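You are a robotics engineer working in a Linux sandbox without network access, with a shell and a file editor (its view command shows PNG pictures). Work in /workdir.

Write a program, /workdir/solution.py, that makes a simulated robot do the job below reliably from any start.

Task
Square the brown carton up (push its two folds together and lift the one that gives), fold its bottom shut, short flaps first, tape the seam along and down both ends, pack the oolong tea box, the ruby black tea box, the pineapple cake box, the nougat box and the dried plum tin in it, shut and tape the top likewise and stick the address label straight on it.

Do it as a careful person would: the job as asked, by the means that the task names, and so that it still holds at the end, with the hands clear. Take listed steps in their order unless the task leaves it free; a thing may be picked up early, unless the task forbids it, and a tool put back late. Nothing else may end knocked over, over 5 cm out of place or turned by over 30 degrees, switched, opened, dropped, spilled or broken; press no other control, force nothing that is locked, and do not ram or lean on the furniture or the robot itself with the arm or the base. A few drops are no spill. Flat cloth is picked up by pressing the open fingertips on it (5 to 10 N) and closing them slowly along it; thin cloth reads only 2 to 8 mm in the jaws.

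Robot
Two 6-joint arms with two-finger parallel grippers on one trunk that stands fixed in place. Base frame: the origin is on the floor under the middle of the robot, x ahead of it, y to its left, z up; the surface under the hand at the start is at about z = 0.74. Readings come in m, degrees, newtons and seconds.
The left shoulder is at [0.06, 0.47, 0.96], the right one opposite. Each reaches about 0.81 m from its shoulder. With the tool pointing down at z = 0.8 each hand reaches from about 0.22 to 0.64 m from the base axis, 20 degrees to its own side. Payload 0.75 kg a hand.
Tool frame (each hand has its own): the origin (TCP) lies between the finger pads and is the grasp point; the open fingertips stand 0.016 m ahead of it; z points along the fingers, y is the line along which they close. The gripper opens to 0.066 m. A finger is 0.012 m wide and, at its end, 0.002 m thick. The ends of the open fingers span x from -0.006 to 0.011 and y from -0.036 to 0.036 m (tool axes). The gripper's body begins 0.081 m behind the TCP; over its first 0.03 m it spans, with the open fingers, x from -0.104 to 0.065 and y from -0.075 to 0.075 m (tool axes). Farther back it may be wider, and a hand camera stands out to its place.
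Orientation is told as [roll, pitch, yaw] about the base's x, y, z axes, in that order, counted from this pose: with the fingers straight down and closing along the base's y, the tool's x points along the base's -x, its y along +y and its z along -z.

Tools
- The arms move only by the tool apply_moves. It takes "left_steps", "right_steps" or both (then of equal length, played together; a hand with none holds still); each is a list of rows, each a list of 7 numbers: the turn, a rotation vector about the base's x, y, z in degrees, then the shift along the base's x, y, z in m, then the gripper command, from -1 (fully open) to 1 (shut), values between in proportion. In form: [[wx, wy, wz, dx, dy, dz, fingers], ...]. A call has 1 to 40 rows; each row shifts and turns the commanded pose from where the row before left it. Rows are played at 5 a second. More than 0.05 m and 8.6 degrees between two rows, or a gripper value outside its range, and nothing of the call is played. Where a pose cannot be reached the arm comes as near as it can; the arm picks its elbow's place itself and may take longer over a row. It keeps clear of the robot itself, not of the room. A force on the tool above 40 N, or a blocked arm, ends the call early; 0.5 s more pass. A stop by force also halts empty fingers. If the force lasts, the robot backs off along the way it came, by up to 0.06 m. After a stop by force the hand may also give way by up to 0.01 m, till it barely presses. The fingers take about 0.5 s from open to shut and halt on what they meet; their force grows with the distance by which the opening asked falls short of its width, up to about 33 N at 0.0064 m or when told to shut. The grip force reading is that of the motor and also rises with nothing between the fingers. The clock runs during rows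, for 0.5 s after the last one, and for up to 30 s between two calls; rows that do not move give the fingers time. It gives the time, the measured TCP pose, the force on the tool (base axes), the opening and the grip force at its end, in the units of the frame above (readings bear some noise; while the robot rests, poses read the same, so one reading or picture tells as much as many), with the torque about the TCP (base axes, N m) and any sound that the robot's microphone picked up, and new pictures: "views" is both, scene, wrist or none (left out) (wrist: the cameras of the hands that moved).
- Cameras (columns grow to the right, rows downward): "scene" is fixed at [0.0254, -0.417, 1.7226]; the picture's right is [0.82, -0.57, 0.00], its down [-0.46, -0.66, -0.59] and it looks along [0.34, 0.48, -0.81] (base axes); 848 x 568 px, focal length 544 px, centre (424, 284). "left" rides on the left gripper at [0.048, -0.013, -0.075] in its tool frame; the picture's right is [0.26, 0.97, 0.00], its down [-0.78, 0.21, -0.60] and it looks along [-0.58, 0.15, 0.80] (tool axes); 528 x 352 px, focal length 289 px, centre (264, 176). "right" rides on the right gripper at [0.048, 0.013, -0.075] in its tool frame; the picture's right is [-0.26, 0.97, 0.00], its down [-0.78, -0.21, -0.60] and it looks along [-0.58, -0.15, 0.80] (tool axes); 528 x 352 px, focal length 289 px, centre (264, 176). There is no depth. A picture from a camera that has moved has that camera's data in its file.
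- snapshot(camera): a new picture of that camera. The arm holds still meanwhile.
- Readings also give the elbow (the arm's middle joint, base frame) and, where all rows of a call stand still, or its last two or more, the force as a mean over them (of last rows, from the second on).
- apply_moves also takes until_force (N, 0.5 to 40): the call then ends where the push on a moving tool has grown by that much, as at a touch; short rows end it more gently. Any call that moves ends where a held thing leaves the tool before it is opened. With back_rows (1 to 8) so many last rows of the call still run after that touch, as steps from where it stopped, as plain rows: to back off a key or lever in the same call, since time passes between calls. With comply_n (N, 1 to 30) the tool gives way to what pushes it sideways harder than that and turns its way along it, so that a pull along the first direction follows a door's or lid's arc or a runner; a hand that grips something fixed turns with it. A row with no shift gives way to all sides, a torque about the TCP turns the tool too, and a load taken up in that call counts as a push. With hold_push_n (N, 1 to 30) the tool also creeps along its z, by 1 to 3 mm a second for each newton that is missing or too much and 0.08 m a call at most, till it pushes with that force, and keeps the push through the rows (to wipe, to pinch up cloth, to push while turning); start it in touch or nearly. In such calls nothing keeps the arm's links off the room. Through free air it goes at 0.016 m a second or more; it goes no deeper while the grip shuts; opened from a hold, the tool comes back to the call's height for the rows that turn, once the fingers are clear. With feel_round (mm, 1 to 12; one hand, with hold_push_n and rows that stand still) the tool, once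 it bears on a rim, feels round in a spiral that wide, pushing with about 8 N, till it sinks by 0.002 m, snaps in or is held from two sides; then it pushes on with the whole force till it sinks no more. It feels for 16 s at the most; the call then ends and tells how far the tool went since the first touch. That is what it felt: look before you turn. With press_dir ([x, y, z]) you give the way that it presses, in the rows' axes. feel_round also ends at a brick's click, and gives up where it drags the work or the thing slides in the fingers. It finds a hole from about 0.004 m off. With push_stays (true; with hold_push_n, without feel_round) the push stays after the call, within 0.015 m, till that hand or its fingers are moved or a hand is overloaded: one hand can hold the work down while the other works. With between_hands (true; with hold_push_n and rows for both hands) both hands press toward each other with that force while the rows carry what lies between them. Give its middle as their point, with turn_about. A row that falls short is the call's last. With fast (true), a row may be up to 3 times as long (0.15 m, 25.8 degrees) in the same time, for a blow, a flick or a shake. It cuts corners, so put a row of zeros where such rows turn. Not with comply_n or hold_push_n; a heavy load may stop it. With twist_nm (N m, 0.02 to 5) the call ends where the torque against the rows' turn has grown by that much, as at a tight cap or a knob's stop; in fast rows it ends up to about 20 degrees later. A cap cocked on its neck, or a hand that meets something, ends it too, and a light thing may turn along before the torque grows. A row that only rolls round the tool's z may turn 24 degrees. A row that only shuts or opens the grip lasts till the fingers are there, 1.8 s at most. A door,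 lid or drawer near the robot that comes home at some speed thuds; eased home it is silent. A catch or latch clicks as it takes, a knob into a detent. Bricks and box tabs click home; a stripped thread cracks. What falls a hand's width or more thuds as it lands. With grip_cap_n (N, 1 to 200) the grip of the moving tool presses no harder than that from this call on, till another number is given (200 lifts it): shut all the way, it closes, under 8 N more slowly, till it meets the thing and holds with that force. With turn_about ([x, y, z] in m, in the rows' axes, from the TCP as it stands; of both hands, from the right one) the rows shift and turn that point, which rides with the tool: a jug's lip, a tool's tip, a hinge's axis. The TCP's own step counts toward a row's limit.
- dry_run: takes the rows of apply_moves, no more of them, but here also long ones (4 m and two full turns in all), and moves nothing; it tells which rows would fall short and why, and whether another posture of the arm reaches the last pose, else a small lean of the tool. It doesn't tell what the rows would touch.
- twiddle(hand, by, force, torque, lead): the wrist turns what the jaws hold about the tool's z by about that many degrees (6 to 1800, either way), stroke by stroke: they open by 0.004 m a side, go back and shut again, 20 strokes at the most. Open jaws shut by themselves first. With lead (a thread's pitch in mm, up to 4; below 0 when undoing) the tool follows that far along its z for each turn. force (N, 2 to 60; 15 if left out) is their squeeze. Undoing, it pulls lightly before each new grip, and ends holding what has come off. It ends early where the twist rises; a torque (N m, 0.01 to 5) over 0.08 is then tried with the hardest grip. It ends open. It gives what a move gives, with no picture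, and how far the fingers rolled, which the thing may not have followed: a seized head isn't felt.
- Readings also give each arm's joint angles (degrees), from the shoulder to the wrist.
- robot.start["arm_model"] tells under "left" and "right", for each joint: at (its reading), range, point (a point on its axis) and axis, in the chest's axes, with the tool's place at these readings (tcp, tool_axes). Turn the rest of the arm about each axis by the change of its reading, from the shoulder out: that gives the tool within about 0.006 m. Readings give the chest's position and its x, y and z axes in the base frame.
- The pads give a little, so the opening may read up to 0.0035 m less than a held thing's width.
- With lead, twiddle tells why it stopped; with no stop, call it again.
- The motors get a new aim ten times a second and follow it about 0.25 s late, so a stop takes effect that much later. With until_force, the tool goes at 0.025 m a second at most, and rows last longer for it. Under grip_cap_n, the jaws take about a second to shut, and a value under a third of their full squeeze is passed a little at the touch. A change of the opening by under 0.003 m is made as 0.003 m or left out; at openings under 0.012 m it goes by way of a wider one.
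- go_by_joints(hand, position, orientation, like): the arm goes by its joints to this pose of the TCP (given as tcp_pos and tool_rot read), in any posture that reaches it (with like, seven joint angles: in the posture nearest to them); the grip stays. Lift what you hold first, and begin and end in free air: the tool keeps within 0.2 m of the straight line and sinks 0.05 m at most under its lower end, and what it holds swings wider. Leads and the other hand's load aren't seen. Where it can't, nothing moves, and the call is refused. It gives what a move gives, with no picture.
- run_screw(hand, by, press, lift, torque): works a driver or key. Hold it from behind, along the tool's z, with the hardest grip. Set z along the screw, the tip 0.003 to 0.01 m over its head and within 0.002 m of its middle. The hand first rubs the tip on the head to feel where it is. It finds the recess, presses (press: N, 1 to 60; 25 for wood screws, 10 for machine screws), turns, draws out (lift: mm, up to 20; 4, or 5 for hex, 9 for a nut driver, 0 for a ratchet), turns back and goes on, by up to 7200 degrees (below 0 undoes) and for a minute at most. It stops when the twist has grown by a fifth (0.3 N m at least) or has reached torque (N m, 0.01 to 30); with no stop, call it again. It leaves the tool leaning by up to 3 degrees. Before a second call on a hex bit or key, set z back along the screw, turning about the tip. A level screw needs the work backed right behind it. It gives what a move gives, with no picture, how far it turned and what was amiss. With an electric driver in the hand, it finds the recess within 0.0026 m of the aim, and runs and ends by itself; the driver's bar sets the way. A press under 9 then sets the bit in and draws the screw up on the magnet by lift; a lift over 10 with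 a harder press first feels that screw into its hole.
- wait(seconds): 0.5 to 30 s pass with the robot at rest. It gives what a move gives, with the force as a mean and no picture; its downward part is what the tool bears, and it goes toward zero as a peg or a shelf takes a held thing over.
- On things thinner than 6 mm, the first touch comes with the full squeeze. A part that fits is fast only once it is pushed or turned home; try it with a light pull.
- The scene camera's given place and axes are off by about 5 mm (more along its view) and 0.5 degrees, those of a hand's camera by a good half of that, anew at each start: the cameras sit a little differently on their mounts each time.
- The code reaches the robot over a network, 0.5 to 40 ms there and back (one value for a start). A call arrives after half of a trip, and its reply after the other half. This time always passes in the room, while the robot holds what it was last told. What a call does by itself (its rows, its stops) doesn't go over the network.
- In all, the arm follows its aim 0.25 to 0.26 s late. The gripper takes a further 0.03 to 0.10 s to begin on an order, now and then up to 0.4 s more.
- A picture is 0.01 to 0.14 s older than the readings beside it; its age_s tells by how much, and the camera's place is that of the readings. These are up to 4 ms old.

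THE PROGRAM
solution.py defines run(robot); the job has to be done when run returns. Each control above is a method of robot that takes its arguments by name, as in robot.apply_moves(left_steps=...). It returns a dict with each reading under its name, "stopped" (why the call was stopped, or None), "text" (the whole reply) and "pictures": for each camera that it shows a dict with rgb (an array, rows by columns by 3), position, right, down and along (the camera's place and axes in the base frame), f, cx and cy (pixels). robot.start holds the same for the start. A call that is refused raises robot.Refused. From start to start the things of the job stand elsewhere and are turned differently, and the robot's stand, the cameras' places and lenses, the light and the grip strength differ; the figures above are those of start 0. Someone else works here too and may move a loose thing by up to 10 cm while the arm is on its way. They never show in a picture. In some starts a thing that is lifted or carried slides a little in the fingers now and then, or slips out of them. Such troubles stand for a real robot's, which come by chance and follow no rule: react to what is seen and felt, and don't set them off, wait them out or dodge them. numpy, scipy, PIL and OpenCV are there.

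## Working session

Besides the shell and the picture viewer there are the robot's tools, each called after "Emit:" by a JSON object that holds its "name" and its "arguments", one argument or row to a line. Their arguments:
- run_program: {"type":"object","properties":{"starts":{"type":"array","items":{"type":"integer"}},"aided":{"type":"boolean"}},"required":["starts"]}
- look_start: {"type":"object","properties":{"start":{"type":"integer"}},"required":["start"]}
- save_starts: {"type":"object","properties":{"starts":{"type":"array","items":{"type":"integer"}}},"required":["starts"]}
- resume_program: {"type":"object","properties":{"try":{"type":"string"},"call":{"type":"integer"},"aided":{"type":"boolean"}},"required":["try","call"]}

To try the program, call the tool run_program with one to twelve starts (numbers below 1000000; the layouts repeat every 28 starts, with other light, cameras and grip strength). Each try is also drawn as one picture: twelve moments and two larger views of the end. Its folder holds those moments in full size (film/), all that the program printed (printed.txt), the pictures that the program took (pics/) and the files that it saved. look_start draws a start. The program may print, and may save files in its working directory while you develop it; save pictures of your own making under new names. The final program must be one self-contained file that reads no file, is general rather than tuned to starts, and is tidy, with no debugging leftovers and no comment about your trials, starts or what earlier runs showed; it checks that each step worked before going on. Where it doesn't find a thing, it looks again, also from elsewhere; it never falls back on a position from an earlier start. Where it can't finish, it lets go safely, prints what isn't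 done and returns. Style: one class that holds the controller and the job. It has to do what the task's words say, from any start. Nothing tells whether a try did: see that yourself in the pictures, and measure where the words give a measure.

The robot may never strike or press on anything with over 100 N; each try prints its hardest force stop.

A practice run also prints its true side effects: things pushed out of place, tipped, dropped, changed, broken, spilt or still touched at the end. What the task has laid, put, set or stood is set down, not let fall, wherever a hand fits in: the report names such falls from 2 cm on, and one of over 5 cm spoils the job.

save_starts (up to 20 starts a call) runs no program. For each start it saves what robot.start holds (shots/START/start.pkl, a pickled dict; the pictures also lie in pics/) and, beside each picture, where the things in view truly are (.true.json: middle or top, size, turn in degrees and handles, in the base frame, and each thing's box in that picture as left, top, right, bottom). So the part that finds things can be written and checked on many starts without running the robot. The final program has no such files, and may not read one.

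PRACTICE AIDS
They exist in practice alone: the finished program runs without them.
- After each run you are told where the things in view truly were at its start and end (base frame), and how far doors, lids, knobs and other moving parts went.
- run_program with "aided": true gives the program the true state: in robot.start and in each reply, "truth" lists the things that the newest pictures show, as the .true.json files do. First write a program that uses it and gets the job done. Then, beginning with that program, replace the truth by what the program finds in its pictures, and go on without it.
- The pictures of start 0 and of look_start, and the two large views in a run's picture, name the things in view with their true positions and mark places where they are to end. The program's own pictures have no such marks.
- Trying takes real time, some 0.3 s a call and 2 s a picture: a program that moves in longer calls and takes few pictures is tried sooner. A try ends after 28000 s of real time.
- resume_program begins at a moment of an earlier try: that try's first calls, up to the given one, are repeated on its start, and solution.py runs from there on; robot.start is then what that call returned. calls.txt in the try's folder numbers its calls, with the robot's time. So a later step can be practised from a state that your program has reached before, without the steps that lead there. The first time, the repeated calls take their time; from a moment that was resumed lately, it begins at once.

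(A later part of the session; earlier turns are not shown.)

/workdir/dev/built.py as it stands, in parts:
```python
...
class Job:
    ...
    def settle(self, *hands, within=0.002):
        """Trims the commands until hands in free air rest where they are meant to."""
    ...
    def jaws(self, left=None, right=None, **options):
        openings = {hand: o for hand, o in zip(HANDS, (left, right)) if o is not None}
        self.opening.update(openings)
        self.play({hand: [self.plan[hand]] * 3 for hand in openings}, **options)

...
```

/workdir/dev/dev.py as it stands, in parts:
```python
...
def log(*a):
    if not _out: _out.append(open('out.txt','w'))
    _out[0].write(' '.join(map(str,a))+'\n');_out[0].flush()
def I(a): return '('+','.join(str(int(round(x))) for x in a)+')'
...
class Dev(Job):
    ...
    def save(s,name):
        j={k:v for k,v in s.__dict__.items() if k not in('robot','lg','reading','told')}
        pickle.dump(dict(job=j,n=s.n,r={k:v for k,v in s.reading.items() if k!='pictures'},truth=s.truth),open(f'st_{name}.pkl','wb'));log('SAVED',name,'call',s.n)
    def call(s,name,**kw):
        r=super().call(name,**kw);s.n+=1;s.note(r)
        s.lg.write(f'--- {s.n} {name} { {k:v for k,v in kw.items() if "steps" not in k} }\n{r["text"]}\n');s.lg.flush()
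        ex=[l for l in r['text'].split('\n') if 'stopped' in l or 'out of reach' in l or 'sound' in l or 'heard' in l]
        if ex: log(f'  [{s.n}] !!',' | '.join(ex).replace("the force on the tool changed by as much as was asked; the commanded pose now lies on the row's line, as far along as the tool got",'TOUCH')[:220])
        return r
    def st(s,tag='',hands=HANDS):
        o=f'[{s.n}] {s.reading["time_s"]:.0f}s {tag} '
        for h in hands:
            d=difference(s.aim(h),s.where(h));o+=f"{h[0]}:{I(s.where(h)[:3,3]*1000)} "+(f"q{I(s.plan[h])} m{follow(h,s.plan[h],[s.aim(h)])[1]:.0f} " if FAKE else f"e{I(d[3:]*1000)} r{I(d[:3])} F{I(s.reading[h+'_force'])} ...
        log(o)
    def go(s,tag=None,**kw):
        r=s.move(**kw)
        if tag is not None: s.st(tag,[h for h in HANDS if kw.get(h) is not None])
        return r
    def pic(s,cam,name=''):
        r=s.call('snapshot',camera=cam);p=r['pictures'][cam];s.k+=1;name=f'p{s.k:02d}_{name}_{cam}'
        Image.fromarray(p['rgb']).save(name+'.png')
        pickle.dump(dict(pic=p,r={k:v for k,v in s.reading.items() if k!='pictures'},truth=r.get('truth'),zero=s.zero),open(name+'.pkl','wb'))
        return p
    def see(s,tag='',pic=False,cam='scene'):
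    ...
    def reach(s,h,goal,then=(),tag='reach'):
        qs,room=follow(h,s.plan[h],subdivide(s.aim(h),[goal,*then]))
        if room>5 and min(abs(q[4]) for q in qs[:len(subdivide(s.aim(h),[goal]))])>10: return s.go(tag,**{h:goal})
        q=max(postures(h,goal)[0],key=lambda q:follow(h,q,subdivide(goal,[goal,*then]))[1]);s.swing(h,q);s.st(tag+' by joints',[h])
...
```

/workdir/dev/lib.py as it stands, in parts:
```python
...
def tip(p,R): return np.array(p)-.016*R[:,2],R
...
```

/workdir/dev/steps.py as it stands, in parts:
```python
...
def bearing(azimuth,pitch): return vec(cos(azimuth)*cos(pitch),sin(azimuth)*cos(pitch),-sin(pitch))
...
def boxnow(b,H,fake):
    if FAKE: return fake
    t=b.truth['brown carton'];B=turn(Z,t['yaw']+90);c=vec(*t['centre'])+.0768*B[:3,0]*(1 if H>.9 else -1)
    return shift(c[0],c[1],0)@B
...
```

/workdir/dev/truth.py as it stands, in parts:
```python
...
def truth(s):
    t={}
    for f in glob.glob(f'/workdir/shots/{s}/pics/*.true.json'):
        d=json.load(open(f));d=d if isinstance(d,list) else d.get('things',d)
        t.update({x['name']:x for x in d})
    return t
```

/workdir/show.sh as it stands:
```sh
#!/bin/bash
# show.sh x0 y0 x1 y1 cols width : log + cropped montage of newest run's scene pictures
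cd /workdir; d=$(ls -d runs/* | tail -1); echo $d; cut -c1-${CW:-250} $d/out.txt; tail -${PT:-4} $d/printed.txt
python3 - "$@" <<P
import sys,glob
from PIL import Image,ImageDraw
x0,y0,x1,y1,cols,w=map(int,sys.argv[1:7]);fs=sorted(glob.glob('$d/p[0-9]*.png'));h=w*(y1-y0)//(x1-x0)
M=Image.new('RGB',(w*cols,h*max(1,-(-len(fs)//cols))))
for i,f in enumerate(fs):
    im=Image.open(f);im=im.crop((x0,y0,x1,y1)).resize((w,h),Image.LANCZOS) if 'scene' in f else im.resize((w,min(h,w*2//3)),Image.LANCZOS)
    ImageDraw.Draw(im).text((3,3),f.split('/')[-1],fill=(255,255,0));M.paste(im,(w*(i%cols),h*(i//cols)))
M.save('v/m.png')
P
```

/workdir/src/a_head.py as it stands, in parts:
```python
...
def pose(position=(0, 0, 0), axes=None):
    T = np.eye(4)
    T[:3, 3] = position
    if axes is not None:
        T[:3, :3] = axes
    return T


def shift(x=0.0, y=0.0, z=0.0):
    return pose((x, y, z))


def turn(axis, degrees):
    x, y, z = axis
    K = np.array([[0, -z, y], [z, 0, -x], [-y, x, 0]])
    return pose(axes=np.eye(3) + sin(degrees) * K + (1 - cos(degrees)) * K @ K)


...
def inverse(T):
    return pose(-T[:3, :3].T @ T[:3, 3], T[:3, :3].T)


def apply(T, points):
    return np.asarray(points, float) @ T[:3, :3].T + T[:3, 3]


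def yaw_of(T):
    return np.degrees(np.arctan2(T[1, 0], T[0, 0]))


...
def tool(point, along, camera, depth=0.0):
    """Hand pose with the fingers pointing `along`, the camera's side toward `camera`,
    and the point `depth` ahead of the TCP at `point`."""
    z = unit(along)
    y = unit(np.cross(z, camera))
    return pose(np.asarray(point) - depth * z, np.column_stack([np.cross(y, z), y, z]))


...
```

```bash
cd /workdir && ./show.sh 380 240 640 500 3 420 | tail -56
```

```text
runs/054_start0
       Ktf=90 ftf=90 ltf=90 rtf=90 GUN (2,-115,900) phi=52 bank=1 skew=-1 | b=-32 p=-1.1 in(108,-36,206)
[480] 768s over r:(328,-133,1066) e(0,-1,-6) r(-1,0,0) F(-2,-4,-5) w22 
       GUN (-6,140,872) phi=48 bank=-1 skew=0 | b=-32 p=-1.5 in(112,-36,204)
[482] 770s over r:(331,-58,1029) e(0,-3,-6) r(-1,0,0) F(-2,-5,-6) w22 
       GUN (-2,131,799) phi=70 bank=0 skew=-0 | b=-32 p=-1.7 in(113,-36,203)
  [484] !! heard: rip
[484] 774s in r:(324,-21,1039) e(-6,7,-4) r(2,1,-1) F(-2,-1,-7) w23 
       carton(422,-137,792,-89,90) GUN (-7,122,803) phi=81 bank=0 skew=1 | b=-31 p=5.1 in(113,-10,208)
  [486] !! heard: rip, rip
[486] 777s up r:(325,-61,1065) e(-6,7,-7) r(2,1,-1) F(2,13,-4) w23 
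       GUN (-7,122,832) phi=72 bank=-0 skew=-1 | b=-32 p=5.3 in(112,-9,209)
  [488] !! heard: rip
[488] 783s corner r:(331,-159,1052) e(-1,4,7) r(2,0,-1) F(1,5,3) w23 
       GUN (2,108,854) phi=49 bank=1 skew=-0 | b=-32 p=4.9 in(113,-11,208)
  [490] !! heard: rip, rip, rip, rip, rip
[490] 790s top r:(342,-401,1020) e(5,4,7) r(3,1,-1) F(-2,3,4) w23 
       GUN (11,-93,855) phi=36 bank=0 skew=0 | b=-32 p=5.7 in(111,-9,209)
  [492] !! heard: rip
[492] 792s ease r:(337,-409,1028) e(0,-2,-2) r(-1,0,1) F(-3,2,-4) w22 
       GUN (3,-108,856) phi=39 bank=0 skew=-0 | b=-32 p=-0.6 in(109,-34,208)
[494] 795s corner r:(336,-443,992) e(-2,0,-4) r(-1,0,1) F(0,0,-1) w22 
       GUN (1,-137,824) phi=37 bank=-0 skew=-1 | b=-32 p=-1.6 in(108,-39,209)
  [496] !! heard: rip
[496] 797s wall r:(337,-432,988) e(0,-7,-4) r(-3,-2,1) F(-1,-11,-2) w23 
       GUN (8,-128,819) phi=38 bank=1 skew=0 | b=-31 p=-6.6 in(105,-58,204)
  [498] !! heard: rip, snap, rip
[498] 799s down r:(339,-432,958) e(2,-6,-4) r(-3,-2,0) F(1,-10,-1) w23 
       GUN (12,-129,789) phi=38 bank=1 skew=1 | b=-31 p=-6.9 in(106,-59,204)
  [500] !! heard: snap
[500] 802s cut r:(338,-359,1011) e(2,-8,-6) r(-3,-1,2) F(0,-8,-5) w23 
       GUN (10,-133,792) phi=61 bank=1 skew=1 | b=-31 p=-6.4 in(106,-57,204)
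[502] 804s back r:(336,-442,974) e(-1,1,-2) r(-1,0,1) F(-4,2,-4) w23 
       GUN (3,-155,790) phi=44 bank=-1 skew=1 | b=-32 p=-5.9 in(106,-55,205)
[504] 808s lift l:(258,231,973) e(0,0,-1) r(0,0,0) F(1,-4,1) w20 
  [505] !! heard: rip
[505] 812s push r:(336,-286,968) e(1,-3,-5) r(-1,0,0) F(-3,-4,-3) w23 
       GUN (4,8,790) phi=41 bank=-1 skew=1 | b=-32 p=-6.6 in(108,-58,203)
  [507] !! heard: snap
[507] 814s away r:(337,-312,1079) e(2,-1,-5) r(-1,1,1) F(1,0,-7) w23 
       GUN (3,-69,866) phi=56 bank=-1 skew=1 | b=-31 p=-5.9 in(107,-54,205)
SAVED taped call 508
[509] 817s hang r:(546,-219,1017) e(0,-2,-8) r(0,1,0) F(-4,-4,-4) w22 
       GUN (274,-102,791) phi=89 bank=13 skew=-11 | b=-42 p=-0.4 in(146,-28,186)
[511] 823s lay r:(404,-242,763) e(7,2,8) r(1,-1,0) F(-4,-5,15) w22 
       GUN (285,-98,784) phi=-30 bank=84 skew=4 | b=46 p=0.5 in(-163,-28,159)
[514] 827s off r:(377,-244,855) e(0,0,1) r(0,0,0) F(3,3,-2) w66 
SAVED home call 515
```

View /workdir/v/m.png

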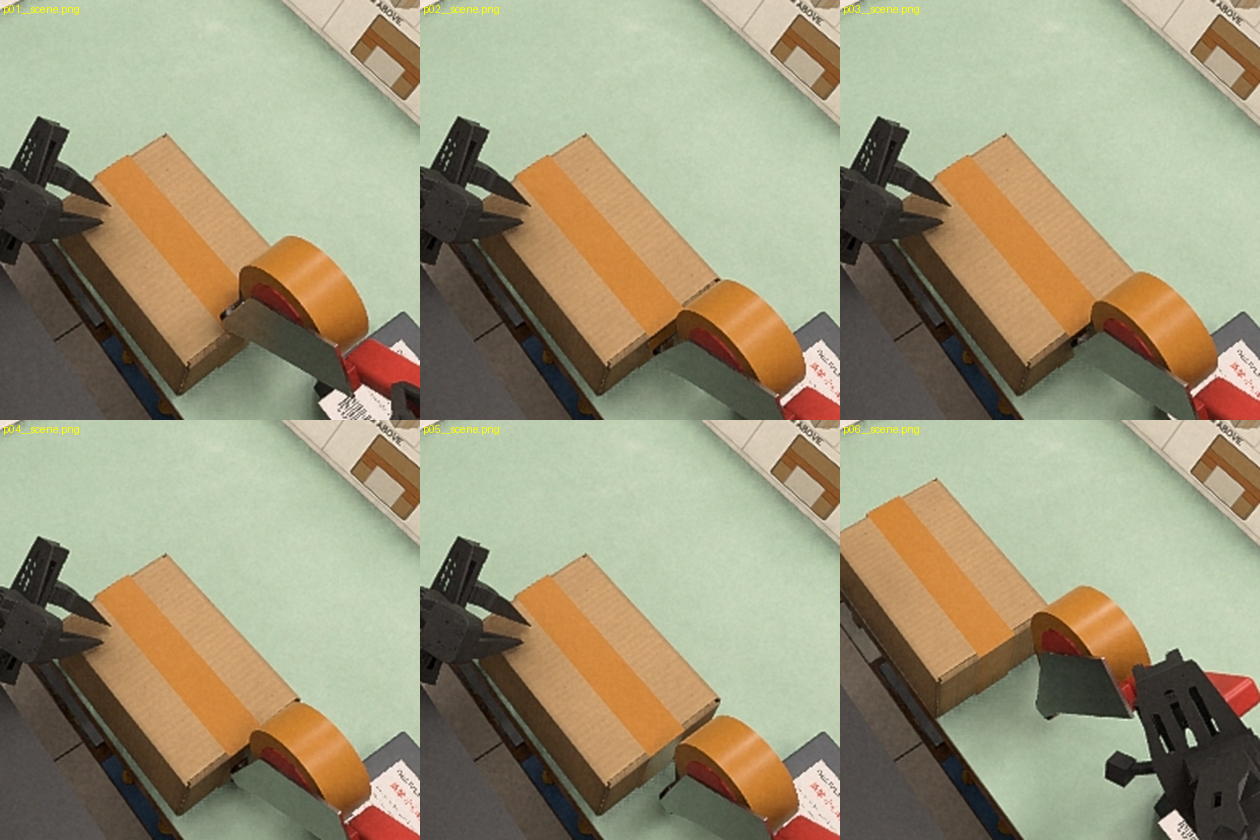

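```bash
cd /workdir && cat > solution.py <<'E'
import sys; sys.path.insert(0,'/workdir/dev')
from steps import *
def run(robot):
    b=Dev(robot,'054_start0/st_home');b.see()
    t=b.truth['address label'];log(t);log(b.truth['label feeder'])
    Lb=pose(t['centre'])@turn(Z,t['yaw']+90)
    grab=lambda d,z=0:Lb@shift(-.057+.010,.018,z)@tool((0,0,0),bearing(-40,18),bearing(50,0)*CAM,.008)@shift(z=-d)
    b.opening['right']=.03
    b.go(right=shift(z=.1)@b.aim('right'))
    b.reach('right',grab(.08,.08),[grab(.06),grab(0),grab(0,.1)])
    b.go('near',right=grab(.06));b.settle('right');b.pic('right');b.see(pic=True)
    b.go('near',right=grab(.03),speed=.04);b.settle('right');b.pic('right')
    b.go('in',right=grab(0),speed=.03);b.settle('right');b.pic('right');b.see(pic=True);b.save('in')
    b.jaws(right=0,grip_cap_n=200);b.st('grip',['right']);b.pic('right');b.see();b.save('grip')
    for k in (.01,.03,.06,.10):
        b.go('lift',right=shift(-.0,0,k)@grab(0),speed=.03);b.see(pic=True)
    b.pic('right');b.save('lift')
CAM=1
E
python3 dev/fake.py 054_start0 515 2>&1 | tail -12; sed -i 's/^CAM=1/CAM=-1/' solution.py; python3 dev/fake.py 054_start0 515 2>&1 | tail -10
```

```text
[518] 827s reach by joints r:(309,-310,925) q(69,15,132,-63,86,-121) m40 
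[519] 827s near r:(327,-323,837) q(66,31,132,-69,78,-107) m39 
[525] 827s near r:(344,-348,826) q(60,33,133,-74,75,-104) m37 
[530] 827s in r:(366,-365,817) q(55,35,133,-80,74,-103) m35 
SAVED in call 535
[536] 827s grip r:(367,-359,818) q(55,35,133,-80,74,-103) m35 
SAVED grip call 538
[539] 827s lift r:(366,-361,837) q(55,33,134,-80,74,-104) m37 
[541] 827s lift r:(366,-362,856) q(55,28,135,-79,75,-108) m42 
[543] 827s lift r:(366,-362,886) q(55,22,135,-78,76,-113) m43 
[545] 827s lift r:(368,-359,928) q(55,14,135,-76,78,-121) m43 
SAVED lift call 547
[525] 827s near r:(344,-351,823) q(60,33,133,-74,75,76) m37 
[530] 827s in r:(365,-366,815) q(55,35,133,-80,74,77) m35 
SAVED in call 535
[536] 827s grip r:(371,-357,824) q(55,35,133,-80,74,77) m35 
SAVED grip call 538
[539] 827s lift r:(366,-365,834) q(55,33,134,-80,74,76) m37 
[541] 827s lift r:(365,-366,853) q(55,28,135,-79,75,72) m42 
[543] 827s lift r:(364,-367,882) q(55,22,135,-78,76,67) m43 
[545] 827s lift r:(367,-364,924) q(55,14,135,-76,78,59) m43 
SAVED lift call 547
```

Emit:
{"name": "resume_program", "arguments": {
  "try": "054_start0",
  "call": 515,
  "aided": true
}}

```text
start 0: the program ran to its end; ended at 847 s after 25 calls; force stops 0; side effects: parcel label is still touched; picture: runs/055_start0/film.png
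truly, at the start (base frame, m): brown carton middle [0.47, 0.155, 0.742], turned -90.0 degrees; oolong tea box middle [0.555, 0.452, 0.766], turned -92.0 degrees; brown carton inside top [0.425, 0.155, 0.818], turned -90.0 degrees; ruby black tea box middle [0.551, 0.358, 0.766], turned -92.0 degrees; pineapple cake box middle [0.442, 0.456, 0.764], turned -92.0 degrees; nougat box middle [0.438, 0.362, 0.764], turned -92.0 degrees; dried plum tin middle [0.343, 0.413, 0.766], turned -92.0 degrees; address label middle [0.419, -0.387, 0.815], turned -91.0 degrees; label feeder middle [0.445, -0.388, 0.777], turned -91.0 degrees; white parts board middle [0.455, 0.409, 0.743], turned -92.0 degrees; brown carton left bottom flap middle [0.385, 0.19, 0.748], turned to 0.0 degrees (shut 90.0, open 0.0); brown carton front bottom flap middle [0.381, 0.155, 0.742], turned to 0.0 degrees (shut 90.0, open 0.0); brown carton left wall middle [0.47, 0.19, 0.748], turned to 2.0 degrees (shut 90.0, open 0.0); red tape gun middle [0.492, -0.218, 0.769], turned 3.0 degrees; brown carton left top flap middle [0.555, 0.19, 0.748], turned to 0.0 degrees (shut 90.0, open 0.0); brown carton front top flap middle [0.559, 0.155, 0.742], turned to 0.0 degrees (shut 90.0, open 0.0)
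truly, at the end (base frame, m): brown carton middle [0.416, -0.002, 0.792], turned -90.0 degrees; address label middle [0.414, -0.382, 0.887], turned -94.0 degrees; label feeder middle [0.445, -0.388, 0.777], turned -91.0 degrees; brown carton left top flap middle [0.339, 0.072, 0.839], turned to 90.0 degrees (shut 90.0, open 0.0); red tape gun middle [0.482, -0.209, 0.769], turned 11.0 degrees; brown carton back top flap middle [0.3, -0.002, 0.843], turned to 90.3 degrees (shut 90.0, open 0.0); brown carton right wall middle [0.339, -0.114, 0.792], turned to 89.9 degrees (shut 90.0, open 0.0); brown carton right top flap middle [0.339, -0.076, 0.839], turned to 90.0 degrees (shut 90.0, open 0.0); brown carton back wall middle [0.262, -0.002, 0.792], turned to 90.1 degrees (shut 90.0, open 0.0); brown carton front top flap middle [0.378, -0.002, 0.843], turned to 90.2 degrees (shut 90.0, open 0.0); white parts board middle [0.455, 0.409, 0.743], turned -92.0 degrees
truly, parts that move: brown carton left bottom flap turns from 90 (shut) to 0 (open) degrees: 0 at the start, 0 to 0 on the way, 0 at the end; brown carton front bottom flap turns from 90 (shut) to 0 (open) degrees: 0 at the start, 0 to 0 on the way, 0 at the end; brown carton left wall turns from 90 (shut) to 0 (open) degrees: 2 at the start, 2 to 2 on the way, 2 at the end; brown carton left top flap turns from 90 (shut) to 0 (open) degrees: 0 at the start, 0 to 90 on the way, 90 at the end; brown carton front top flap turns from 90 (shut) to 0 (open) degrees: 0 at the start, 0 to 90.2 on the way, 90.2 at the end; brown carton back top flap turns from 90 (shut) to 0 (open) degrees: 90.3 at the start, 90.3 to 90.3 on the way, 90.3 at the end; brown carton back wall turns from 90 (shut) to 0 (open) degrees: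 90.1 at the start, 90.1 to 90.1 on the way, 90.1 at the end; brown carton right top flap turns from 90 (shut) to 0 (open) degrees: 90 at the start, 90 to 90 on the way, 90 at the end
```

```bash
cd /workdir && ./show.sh 470 330 710 490 4 440 | tail -56
```

```text
runs/055_start0
       carton(416,-2,792,-90,90) Ktf=90 ftf=90 ltf=90 rtf=90 
{'name': 'address label', 'centre': [0.419, -0.387, 0.815], 'size': [0.076, 0.114, 0.0], 'yaw': -91.0, 'tilt': 0, 'foot_top_z': [0.814, 0.816]}
{'name': 'label feeder', 'centre': [0.445, -0.388, 0.777], 'size': [0.12, 0.118, 0.075], 'yaw': -91.0, 'tilt': 0, 'foot_top_z': [0.74, 0.815]}
[518] 831s reach r:(311,-314,923) e(2,0,1) r(0,0,0) F(0,1,1) w30 
[519] 832s near r:(325,-324,838) e(2,2,2) r(0,0,0) F(-2,-2,2) w30 
[523] 835s near r:(344,-346,827) e(-1,-2,0) r(0,0,0) F(0,1,1) w30 
[525] 837s in r:(366,-366,816) e(0,-2,-2) r(0,0,0) F(0,1,2) w30 
SAVED in call 528
[529] 839s grip r:(367,-362,825) e(0,1,7) r(1,-1,-1) F(-4,-2,7) w1 
       label(419,-388,820,-91,0) 
SAVED grip call 531
[532] 840s lift r:(367,-363,830) e(0,0,3) r(0,0,0) F(3,2,-2) w0 
       label(418,-389,824,-93,12) 
[534] 842s lift r:(366,-363,848) e(0,0,1) r(0,0,0) F(1,3,-4) w0 
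       label(417,-388,833,-94,17) 
[536] 844s lift r:(366,-362,877) e(0,1,0) r(0,0,0) F(2,3,-3) w0 
       label(413,-385,847,-94,32) 
[538] 846s lift r:(368,-360,916) e(1,3,-1) r(0,0,0) F(0,-1,-2) w0 
       label(414,-382,886,-94,31) 
SAVED lift call 540
```

View /workdir/v/m.png

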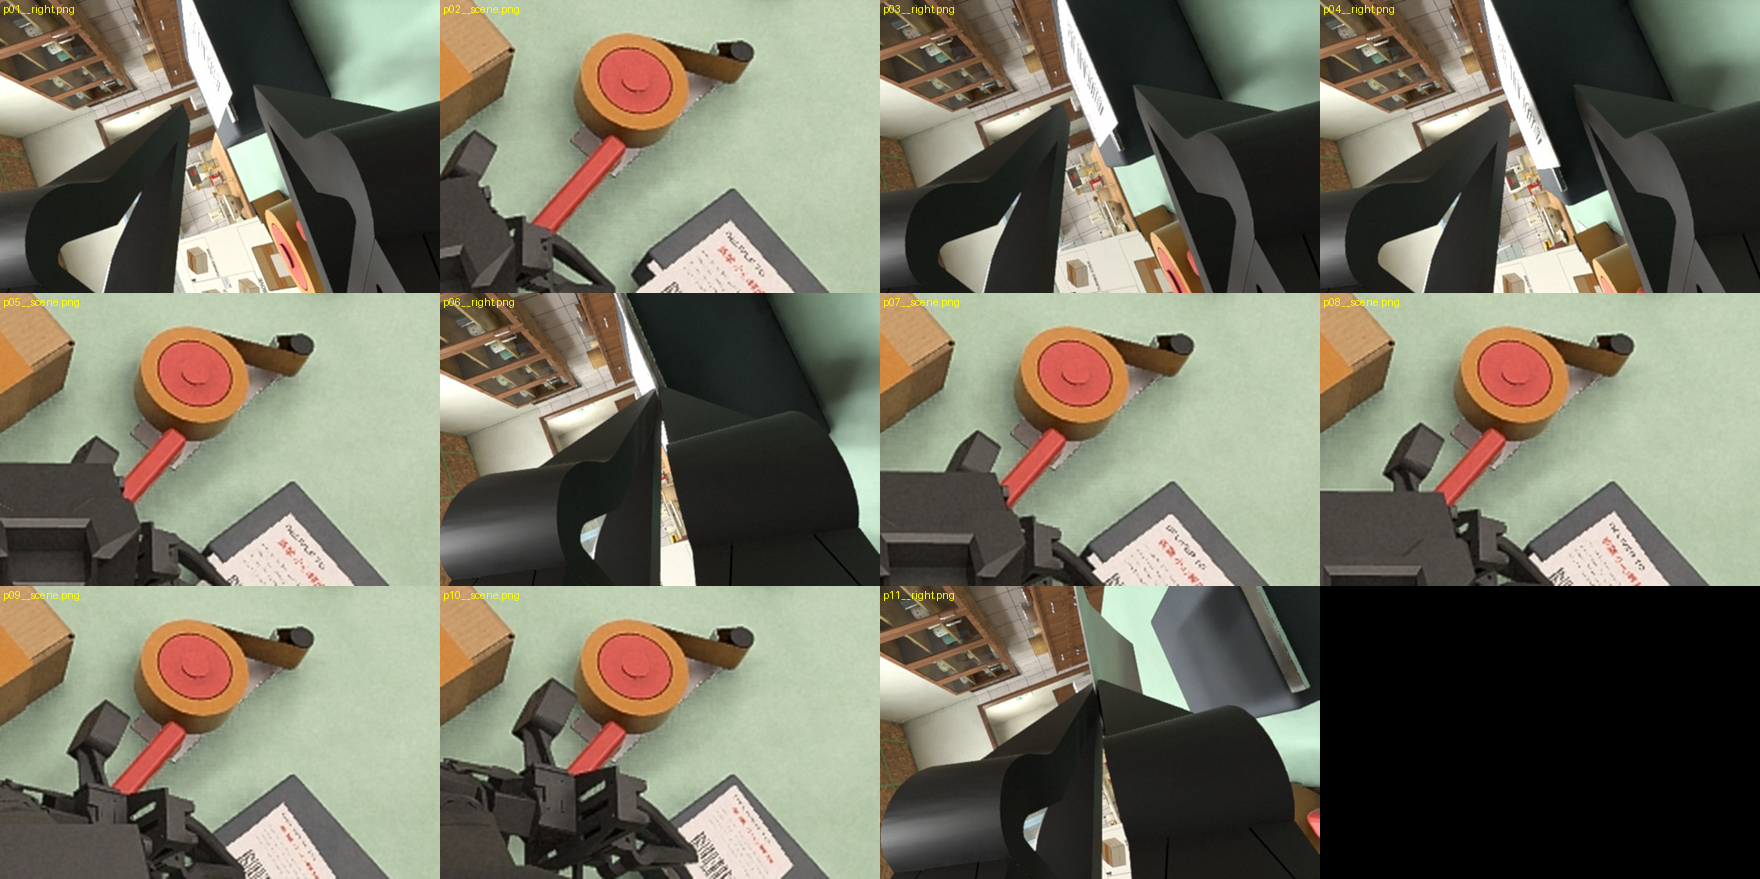

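```bash
cd /workdir && cat > solution.py <<'E'
import sys; sys.path.insert(0,'/workdir/dev')
from steps import *
def run(robot):
    b=Dev(robot,'055_start0/st_lift');b.see();H=.845
    B=boxnow(b,H,shift(.339,-.002,0));Lb=B@shift(-.02,0,H)@turn(Z,93)
    grab=lambda d,z=0,x=0:Lb@shift(-.057+.010+x,.018,z)@tool((0,0,0),bearing(-40,18),-bearing(50,0),.008)@shift(z=-d)
    rub=lambda x,y,z:Lb@shift(x,y,z)@tip((0,0,0),bearing(180,55),-Z)
    b.opening['left']=0
    b.go('up',right=shift(z=.04)@b.aim('right'))
    b.go('over',right=grab(0,.10,.012));b.settle('right');b.see()
    look=B@tool((0.0,.17,H+.07),bearing(-90,15),Z)
    b.reach('left',look);b.pic('left');b.save('over')
    for z,x in((.07,.012),(.055,.012),(.04,.008),(.025,.003),(.012,0),(.004,0)):
        b.go('down',right=grab(0,z,x),speed=.03);b.see();b.pic('left');log(b.truth['address label'])
    b.see(pic=True);b.save('laid')
    b.reach('left',rub(.03,0,.06),[rub(0,0,0)]);b.go('press',left=rub(.03,0,-.006),speed=.03);b.see()
    b.go('rub',left=rub(0,0,-.006),speed=.03);b.see(pic=True)
    b.jaws(right=.012);b.see();b.pic('right')
    b.go('out',right=grab(.015,.008),speed=.02);b.see();b.pic('right')
    b.go('out',right=grab(.04,.012),speed=.02);b.see(pic=True);b.pic('right')
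    b.go('away',right=grab(.1,.05));b.see(pic=True);b.save('off');log(b.truth['address label'])
E
python3 dev/fake.py 055_start0 540 2>&1 | grep -v name| tail -22
```

```text
[542] 846s up r:(367,-361,956) q(55,6,134,-74,80,50) m44 
[543] 846s over r:(300,-42,941) q(66,11,131,-159,35,76) m16 
[548] 846s reach by joints l:(344,167,920) q(-21,18,132,-101,66,-30) m46 
SAVED over call 549
[550] 846s down r:(298,-47,909) q(66,16,132,-161,41,80) m14 
[553] 846s down r:(298,-47,894) q(66,19,132,-162,43,81) m13 
[556] 846s down r:(298,-51,879) q(65,21,132,-164,46,82) m11 
[559] 846s down r:(298,-56,864) q(65,24,133,-165,50,84) m10 
[562] 846s down r:(298,-59,851) q(65,26,133,-166,52,85) m9 
[565] 846s down r:(301,-54,848) q(65,28,133,-166,54,85) m9 
SAVED laid call 568
[569] 846s reach l:(317,34,938) q(-52,17,102,-34,36,59) m53 
[570] 846s press l:(316,34,855) q(-52,24,106,-45,28,72) m46 
[572] 846s rub l:(320,0,860) q(-54,28,99,-40,29,65) m42 
[577] 846s out r:(289,-67,866) q(65,25,136,-166,54,85) m9 
[580] 846s out r:(275,-87,876) q(66,21,142,-164,55,85) m11 
[583] 846s away r:(239,-135,925) q(70,1,153,-158,47,80) m17 
SAVED off call 584
```

Emit:
{"name": "resume_program", "arguments": {
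  "try": "055_start0",
  "call": 540,
  "aided": true
}}

```text
start 0: the program ran to its end; ended at 883 s after 42 calls; force stops 0; side effects: parcel label is still touched; picture: runs/056_start0/film.png
truly, at the start (base frame, m): brown carton middle [0.47, 0.155, 0.742], turned -90.0 degrees; oolong tea box middle [0.555, 0.452, 0.766], turned -92.0 degrees; brown carton inside top [0.425, 0.155, 0.818], turned -90.0 degrees; ruby black tea box middle [0.551, 0.358, 0.766], turned -92.0 degrees; pineapple cake box middle [0.442, 0.456, 0.764], turned -92.0 degrees; nougat box middle [0.438, 0.362, 0.764], turned -92.0 degrees; dried plum tin middle [0.343, 0.413, 0.766], turned -92.0 degrees; address label middle [0.419, -0.387, 0.815], turned -91.0 degrees; label feeder middle [0.445, -0.388, 0.777], turned -91.0 degrees; white parts board middle [0.455, 0.409, 0.743], turned -92.0 degrees; brown carton left bottom flap middle [0.385, 0.19, 0.748], turned to 0.0 degrees (shut 90.0, open 0.0); brown carton front bottom flap middle [0.381, 0.155, 0.742], turned to 0.0 degrees (shut 90.0, open 0.0); brown carton left wall middle [0.47, 0.19, 0.748], turned to 2.0 degrees (shut 90.0, open 0.0); red tape gun middle [0.492, -0.218, 0.769], turned 3.0 degrees; brown carton left top flap middle [0.555, 0.19, 0.748], turned to 0.0 degrees (shut 90.0, open 0.0); brown carton front top flap middle [0.559, 0.155, 0.742], turned to 0.0 degrees (shut 90.0, open 0.0)
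truly, at the end (base frame, m): brown carton middle [0.419, 0.0, 0.792], turned -90.0 degrees; nougat box middle [0.306, 0.0, 0.76], turned 177.0 degrees; address label middle [0.327, 0.0, 0.845], turned -2.0 degrees; brown carton back top flap middle [0.304, 0.0, 0.843], turned to 90.3 degrees (shut 90.0, open 0.0); brown carton front top flap middle [0.381, 0.0, 0.843], turned to 90.1 degrees (shut 90.0, open 0.0); brown carton left top flap middle [0.342, 0.074, 0.839], turned to 90.0 degrees (shut 90.0, open 0.0); brown carton right top flap middle [0.343, -0.074, 0.839], turned to 90.0 degrees (shut 90.0, open 0.0); brown carton back wall middle [0.266, 0.0, 0.792], turned to 90.1 degrees (shut 90.0, open 0.0); brown carton left wall middle [0.342, 0.112, 0.792], turned to 89.9 degrees (shut 90.0, open 0.0); brown carton right wall middle [0.343, -0.112, 0.792], turned to 89.9 degrees (shut 90.0, open 0.0); red tape gun middle [0.482, -0.209, 0.769], turned 11.0 degrees; label feeder middle [0.445, -0.388, 0.777], turned -91.0 degrees; white parts board middle [0.455, 0.409, 0.743], turned -92.0 degrees
truly, parts that move: brown carton left bottom flap turns from 90 (shut) to 0 (open) degrees: 0 at the start, 0 to 89.7 on the way, 89.7 at the end; brown carton front bottom flap turns from 90 (shut) to 0 (open) degrees: 0 at the start, 0 to 0 on the way, 0 at the end; brown carton left wall turns from 90 (shut) to 0 (open) degrees: 2 at the start, 2 to 89.9 on the way, 89.9 at the end; brown carton left top flap turns from 90 (shut) to 0 (open) degrees: 0 at the start, 0 to 90 on the way, 90 at the end; brown carton front top flap turns from 90 (shut) to 0 (open) degrees: 0 at the start, 0 to 90.2 on the way, 90.1 at the end; brown carton right wall turns from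 90 (shut) to 0 (open) degrees: 89.9 at the start, 89.9 to 89.9 on the way, 89.9 at the end; brown carton right top flap turns from 90 (shut) to 0 (open) degrees: 90 at the start, 90 to 90 on the way, 90 at the end; brown carton back top flap turns from 90 (shut) to 0 (open) degrees: 90.3 at the start, 90.3 to 90.3 on the way, 90.3 at the end
```

```bash
cd /workdir && CW=170 ./show.sh 340 250 580 410 5 370 | tail -56
```

```text
runs/056_start0
       carton(416,-2,792,-90,90) Ktf=90 ftf=90 ltf=90 rtf=90 
[542] 848s up r:(367,-361,955) e(0,2,-2) r(1,0,0) F(0,0,-2) w0 
[543] 851s over r:(299,-45,945) e(1,-1,-2) r(0,1,0) F(-2,-4,1) w0 
       label(316,6,918,1,32) 
[546] 856s reach by joints l:(340,168,916) e(1,0,1) r(0,0,0) F(-4,1,2) w20 
SAVED over call 547
[548] 858s down r:(297,-43,916) e(-1,1,-2) r(0,0,0) F(1,1,3) w0 
       label(315,6,885,1,32) 
{'name': 'address label', 'centre': [0.315, 0.006, 0.885], 'size': [0.076, 0.114, 0.0], 'yaw': 1.0, 'tilt': 32, 'foot_top_z': [0.852, 0.917]}
[551] 859s down r:(297,-43,900) e(-1,1,-2) r(0,0,0) F(-1,0,3) w0 
       label(316,8,873,1,27) 
{'name': 'address label', 'centre': [0.316, 0.008, 0.873], 'size': [0.076, 0.114, 0.0], 'yaw': 1.0, 'tilt': 27, 'foot_top_z': [0.845, 0.901]}
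[554] 861s down r:(300,-47,887) e(1,1,-1) r(0,0,1) F(0,2,2) w0 
       label(319,6,866,1,21) 
{'name': 'address label', 'centre': [0.319, 0.006, 0.866], 'size': [0.076, 0.114, 0.0], 'yaw': 1.0, 'tilt': 21, 'foot_top_z': [0.845, 0.888]}
[557] 862s down r:(300,-52,873) e(1,1,1) r(0,0,1) F(1,0,2) w0 
       label(320,2,859,1,14) 
{'name': 'address label', 'centre': [0.32, 0.002, 0.859], 'size': [0.076, 0.114, 0.0], 'yaw': 1.0, 'tilt': 14, 'foot_top_z': [0.845, 0.874]}
[560] 863s down r:(300,-55,862) e(1,1,3) r(0,0,0) F(-1,-1,5) w0 
       label(321,0,854,1,9) 
{'name': 'address label', 'centre': [0.321, 0.0, 0.854], 'size': [0.076, 0.114, 0.0], 'yaw': 1.0, 'tilt': 9, 'foot_top_z': [0.844, 0.863]}
[563] 864s down r:(302,-53,859) e(3,3,8) r(1,-1,0) F(-3,-6,9) w0 
       label(323,1,852,2,4) carton(419,1,792,-90,90) 
{'name': 'address label', 'centre': [0.323, 0.001, 0.852], 'size': [0.076, 0.114, 0.0], 'yaw': 2.0, 'tilt': 4, 'foot_top_z': [0.844, 0.86]}
SAVED laid call 566
[567] 871s reach l:(318,35,920) e(1,0,1) r(0,0,0) F(4,-3,-1) w0 
[568] 874s press l:(318,32,867) e(1,-3,13) r(-1,-1,0) F(-2,4,15) w0 
       label(324,2,852,1,2) 
[570] 876s rub l:(326,5,867) e(7,-1,13) r(-1,-1,1) F(-2,9,12) w0 
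       label(327,1,852,-2,2) 
       label(327,1,854,-2,0) 
[575] 879s out r:(292,-65,865) e(1,3,4) r(1,-1,0) F(3,4,-1) w12 
       label(327,0,850,-2,0) 
[578] 881s out r:(277,-86,873) e(1,1,1) r(0,0,0) F(2,3,-3) w12 
       label(327,0,845,-2,0) 
[581] 883s away r:(243,-133,928) e(1,-1,-1) r(0,0,0) F(2,3,-3) w12 
       Kbf=90 lbf=90 
SAVED off call 582
{'name': 'address label', 'centre': [0.327, 0.0, 0.845], 'size': [0.076, 0.114, 0.0], 'yaw': -2.0, 'tilt': 0, 'foot_top_z': [0.845, 0.846]}
```

View /workdir/v/m.png

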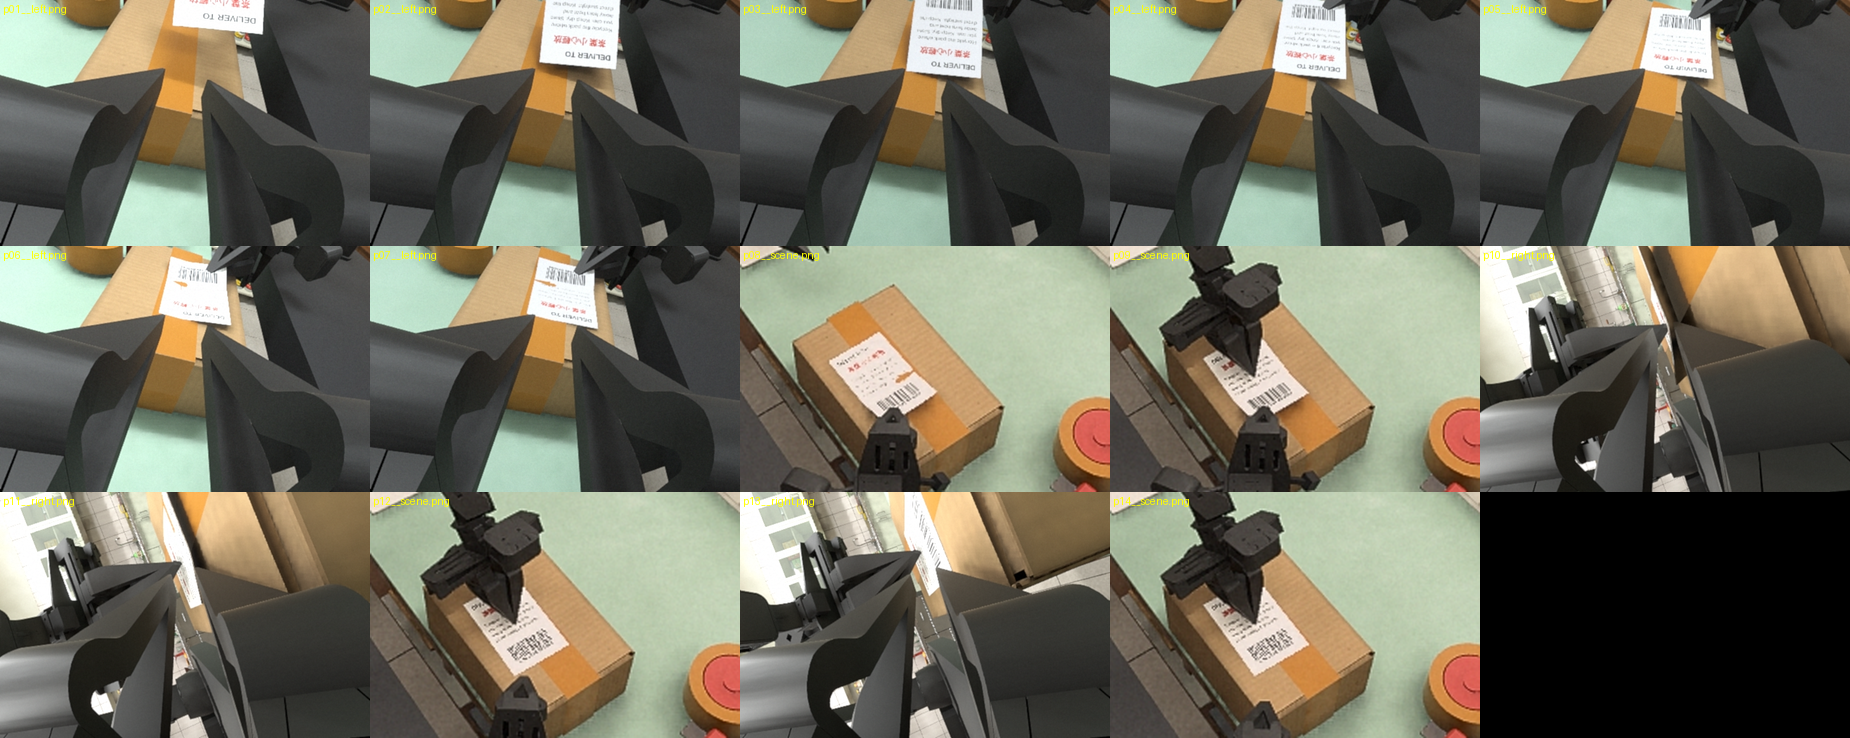

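```bash
cd /workdir && cat > solution.py <<'E'
import sys; sys.path.insert(0,'/workdir/dev')
from steps import *
def run(robot):
    b=Dev(robot,'056_start0/st_off');b.see();H=.845
    b.go(left=shift(z=.04)@b.aim('left'),right=shift(0,-.2,.05)@b.aim('right'));b.see()
    def rel():
        b.call('snapshot',camera='scene');B=boxnow(b,H,shift(.339,0,0));t=b.truth['address label'];log('   label in box',I(apply(inverse(B),t['centre'])*1000),round(t['yaw']-yaw_of(B),1),t['foot_top_z'],'box',I(B[:3,3]*1000),round(yaw_of(B),1));return pose(t['centre'])@turn(Z,t['yaw']+90)
    def drag(x,dx,dy,pen=.002):
        Lb=rel();b.opening['left']=.02
        p=lambda a,c,z:Lb@shift(x+a,c,z)@tip((0,0,0),bearing(180,40),-Z)@turn(Z,-45)@shift(y=-.011)
        b.reach('left',p(0,0,.03));b.settle('left');b.go('touch',left=p(0,0,-pen),speed=.02);b.go('drag',left=p(dx,dy,-pen),speed=.02);b.go(left=p(dx,dy,.03));rel()
    drag(-.04,0,.02);drag(.04,0,-.02)
    Lb=rel();b.opening['left']=0
    rub=lambda x,y,z:Lb@shift(x,y,z)@tip((0,0,0),bearing(180,55),-Z)
    b.reach('left',rub(0,0,.03))
    b.go('rub',left=[rub(0,0,-.003),rub(.05,0,-.003),rub(-.05,0,-.003),rub(-.05,0,.03)],speed=.04);rel()
    drag(-.04,0,.02);drag(.04,0,-.02)
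    b.go(left=shift(0,.2,.1)@b.aim('left'));b.see(pic=True)
E
python3 dev/fake.py 056_start0 582 2>&1 | grep -v name| tail -12
```

```text
Traceback (most recent call last):
  File "/workdir/dev/fake.py", line 38, in <module>
    try: solution.run(Fake(r,truth))
         ~~~~~~~~~~~~^^^^^^^^^^^^^^^
  File "/workdir/solution.py", line 5, in run
    b.go(left=shift(z=.04)@b.aim('left'),right=shift(0,-.2,.05)@b.aim('right'));b.see()
    ~~~~^^^^^^^^^^^^^^^^^^^^^^^^^^^^^^^^^^^^^^^^^^^^^^^^^^^^^^^^^^^^^^^^^^^^^^^
  File "/workdir/dev/dev.py", line 37, in go
    r=s.move(**kw)
  File "/workdir/dev/built.py", line 238, in move
    raise Trouble(f"the {hand} hand cannot reach")
built.Trouble: the right hand cannot reach
```

Emit:
{"name": "resume_program", "arguments": {
  "try": "056_start0",
  "call": 582,
  "aided": true
}}

```text
start 0: the program crashed; ended at 883 s after 1 calls; force stops 0; side effects: parcel label is still touched; picture: runs/057_start0/film.png
truly, at the start (base frame, m): brown carton middle [0.47, 0.155, 0.742], turned -90.0 degrees; oolong tea box middle [0.555, 0.452, 0.766], turned -92.0 degrees; brown carton inside top [0.425, 0.155, 0.818], turned -90.0 degrees; ruby black tea box middle [0.551, 0.358, 0.766], turned -92.0 degrees; pineapple cake box middle [0.442, 0.456, 0.764], turned -92.0 degrees; nougat box middle [0.438, 0.362, 0.764], turned -92.0 degrees; dried plum tin middle [0.343, 0.413, 0.766], turned -92.0 degrees; address label middle [0.419, -0.387, 0.815], turned -91.0 degrees; label feeder middle [0.445, -0.388, 0.777], turned -91.0 degrees; white parts board middle [0.455, 0.409, 0.743], turned -92.0 degrees; brown carton left bottom flap middle [0.385, 0.19, 0.748], turned to 0.0 degrees (shut 90.0,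 open 0.0); brown carton front bottom flap middle [0.381, 0.155, 0.742], turned to 0.0 degrees (shut 90.0, open 0.0); brown carton left wall middle [0.47, 0.19, 0.748], turned to 2.0 degrees (shut 90.0, open 0.0); red tape gun middle [0.492, -0.218, 0.769], turned 3.0 degrees; brown carton left top flap middle [0.555, 0.19, 0.748], turned to 0.0 degrees (shut 90.0, open 0.0); brown carton front top flap middle [0.559, 0.155, 0.742], turned to 0.0 degrees (shut 90.0, open 0.0)
truly, at the end (base frame, m): brown carton middle [0.419, 0.001, 0.792], turned -90.0 degrees; pineapple cake box middle [0.308, -0.075, 0.764], turned -180.0 degrees; nougat box middle [0.306, 0.0, 0.76], turned 177.0 degrees; address label middle [0.326, 0.001, 0.845], turned -1.0 degrees; brown carton back top flap middle [0.304, 0.0, 0.843], turned to 90.3 degrees (shut 90.0, open 0.0); brown carton front top flap middle [0.381, 0.0, 0.843], turned to 90.1 degrees (shut 90.0, open 0.0); brown carton left top flap middle [0.342, 0.074, 0.839], turned to 90.0 degrees (shut 90.0, open 0.0); brown carton right top flap middle [0.343, -0.073, 0.839], turned to 90.0 degrees (shut 90.0, open 0.0); brown carton back wall middle [0.266, 0.0, 0.792], turned to 90.1 degrees (shut 90.0, open 0.0); brown carton left wall middle [0.342, 0.112, 0.792], turned to 89.9 degrees (shut 90.0, open 0.0); brown carton right wall middle [0.343, -0.112, 0.792], turned to 89.9 degrees (shut 90.0, open 0.0); red tape gun middle [0.482, -0.209, 0.769], turned 11.0 degrees; label feeder middle [0.445, -0.388, 0.777], turned -91.0 degrees; white parts board middle [0.455, 0.409, 0.743], turned -92.0 degrees
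truly, parts that move: brown carton left bottom flap turns from 90 (shut) to 0 (open) degrees: 0 at the start, 0 to 0 on the way, 0 at the end; brown carton front bottom flap turns from 90 (shut) to 0 (open) degrees: 0 at the start, 0 to 0 on the way, 0 at the end; brown carton left wall turns from 90 (shut) to 0 (open) degrees: 2 at the start, 2 to 89.9 on the way, 89.9 at the end; brown carton left top flap turns from 90 (shut) to 0 (open) degrees: 0 at the start, 0 to 90 on the way, 90 at the end; brown carton front top flap turns from 90 (shut) to 0 (open) degrees: 0 at the start, 0 to 90.2 on the way, 90.1 at the end; brown carton back top flap turns from 90 (shut) to 0 (open) degrees: 90.3 at the start, 90.3 to 90.3 on the way, 90.3 at the end; brown carton right wall turns from 90 (shut) to 0 (open) degrees: 89.9 at the start, 89.9 to 89.9 on the way, 89.9 at the end; brown carton right top flap turns from 90 (shut) to 0 (open) degrees: 90 at the start, 90 to 90 on the way, 90 at the end
Traceback (most recent call last):
  File "solution.py", line 5, in run
    b.go(left=shift(z=.04)@b.aim('left'),right=shift(0,-.2,.05)@b.aim('right'));b.see()
    ~~~~^^^^^^^^^^^^^^^^^^^^^^^^^^^^^^^^^^^^^^^^^^^^^^^^^^^^^^^^^^^^^^^^^^^^^^^
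  File "/workdir/dev/dev.py", line 37, in go
    r=s.move(**kw)
  File "/workdir/dev/built.py", line 238, in move
    raise Trouble(f"the {hand} hand cannot reach")
built.Trouble: the right hand cannot reach
```

```bash
cd /workdir && CW=170 ./show.sh 340 250 580 410 5 370 | tail -56
```

```text
runs/057_start0
       carton(419,1,792,-90,90) Ktf=90 ftf=90 ltf=90 rtf=90 
    r=s.move(**kw)
  File "/workdir/dev/built.py", line 238, in move
    raise Trouble(f"the {hand} hand cannot reach")
built.Trouble: the right hand cannot reach
```

```bash
cd /workdir && sed -i "s/right=shift(0,-.2,.05)@b.aim('right')/right=shift(0.03,-.06,.05)@b.aim('right')/" solution.py && python3 dev/fake.py 056_start0 582 2>&1 | grep -v name| tail -12
```

```text
Traceback (most recent call last):
  File "/workdir/dev/fake.py", line 38, in <module>
    try: solution.run(Fake(r,truth))
         ~~~~~~~~~~~~^^^^^^^^^^^^^^^
  File "/workdir/solution.py", line 5, in run
    b.go(left=shift(z=.04)@b.aim('left'),right=shift(0.03,-.06,.05)@b.aim('right'));b.see()
    ~~~~^^^^^^^^^^^^^^^^^^^^^^^^^^^^^^^^^^^^^^^^^^^^^^^^^^^^^^^^^^^^^^^^^^^^^^^^^^^
  File "/workdir/dev/dev.py", line 37, in go
    r=s.move(**kw)
  File "/workdir/dev/built.py", line 238, in move
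    raise Trouble(f"the {hand} hand cannot reach")
built.Trouble: the right hand cannot reach
```

```bash
cd /workdir && sed -i "s/,right=shift(0.03,-.06,.05)@b.aim('right'));/);b.reach('right',pose((.35,-.4,1.05))@DOWN);/" solution.py && python3 dev/fake.py 056_start0 582 2>&1 | grep -v name| tail -12
```

```text
[607] 883s rub l:(325,-47,904) q(-56,32,83,-32,40,57) m38 
   label in box (-12,0,845) -2.0 [0.845, 0.846] box (339,0,0) 0.0
   label in box (-12,0,845) -2.0 [0.845, 0.846] box (339,0,0) 0.0
[610] 883s reach l:(320,-33,900) q(-53,28,97,-70,31,49) m42 
[614] 883s touch l:(316,-30,844) q(-53,32,98,-77,30,58) m38 
[615] 883s drag l:(294,-34,866) q(-55,30,102,-81,28,61) m40 
   label in box (-12,0,845) -2.0 [0.845, 0.846] box (339,0,0) 0.0
   label in box (-12,0,845) -2.0 [0.845, 0.846] box (339,0,0) 0.0
[619] 883s reach l:(320,46,896) q(-46,20,112,-77,35,64) m50 
[623] 883s touch l:(318,50,847) q(-46,24,113,-85,34,73) m46 
[624] 883s drag l:(340,45,852) q(-44,26,110,-81,35,70) m44 
   label in box (-12,0,845) -2.0 [0.845, 0.846] box (339,0,0) 0.0
```

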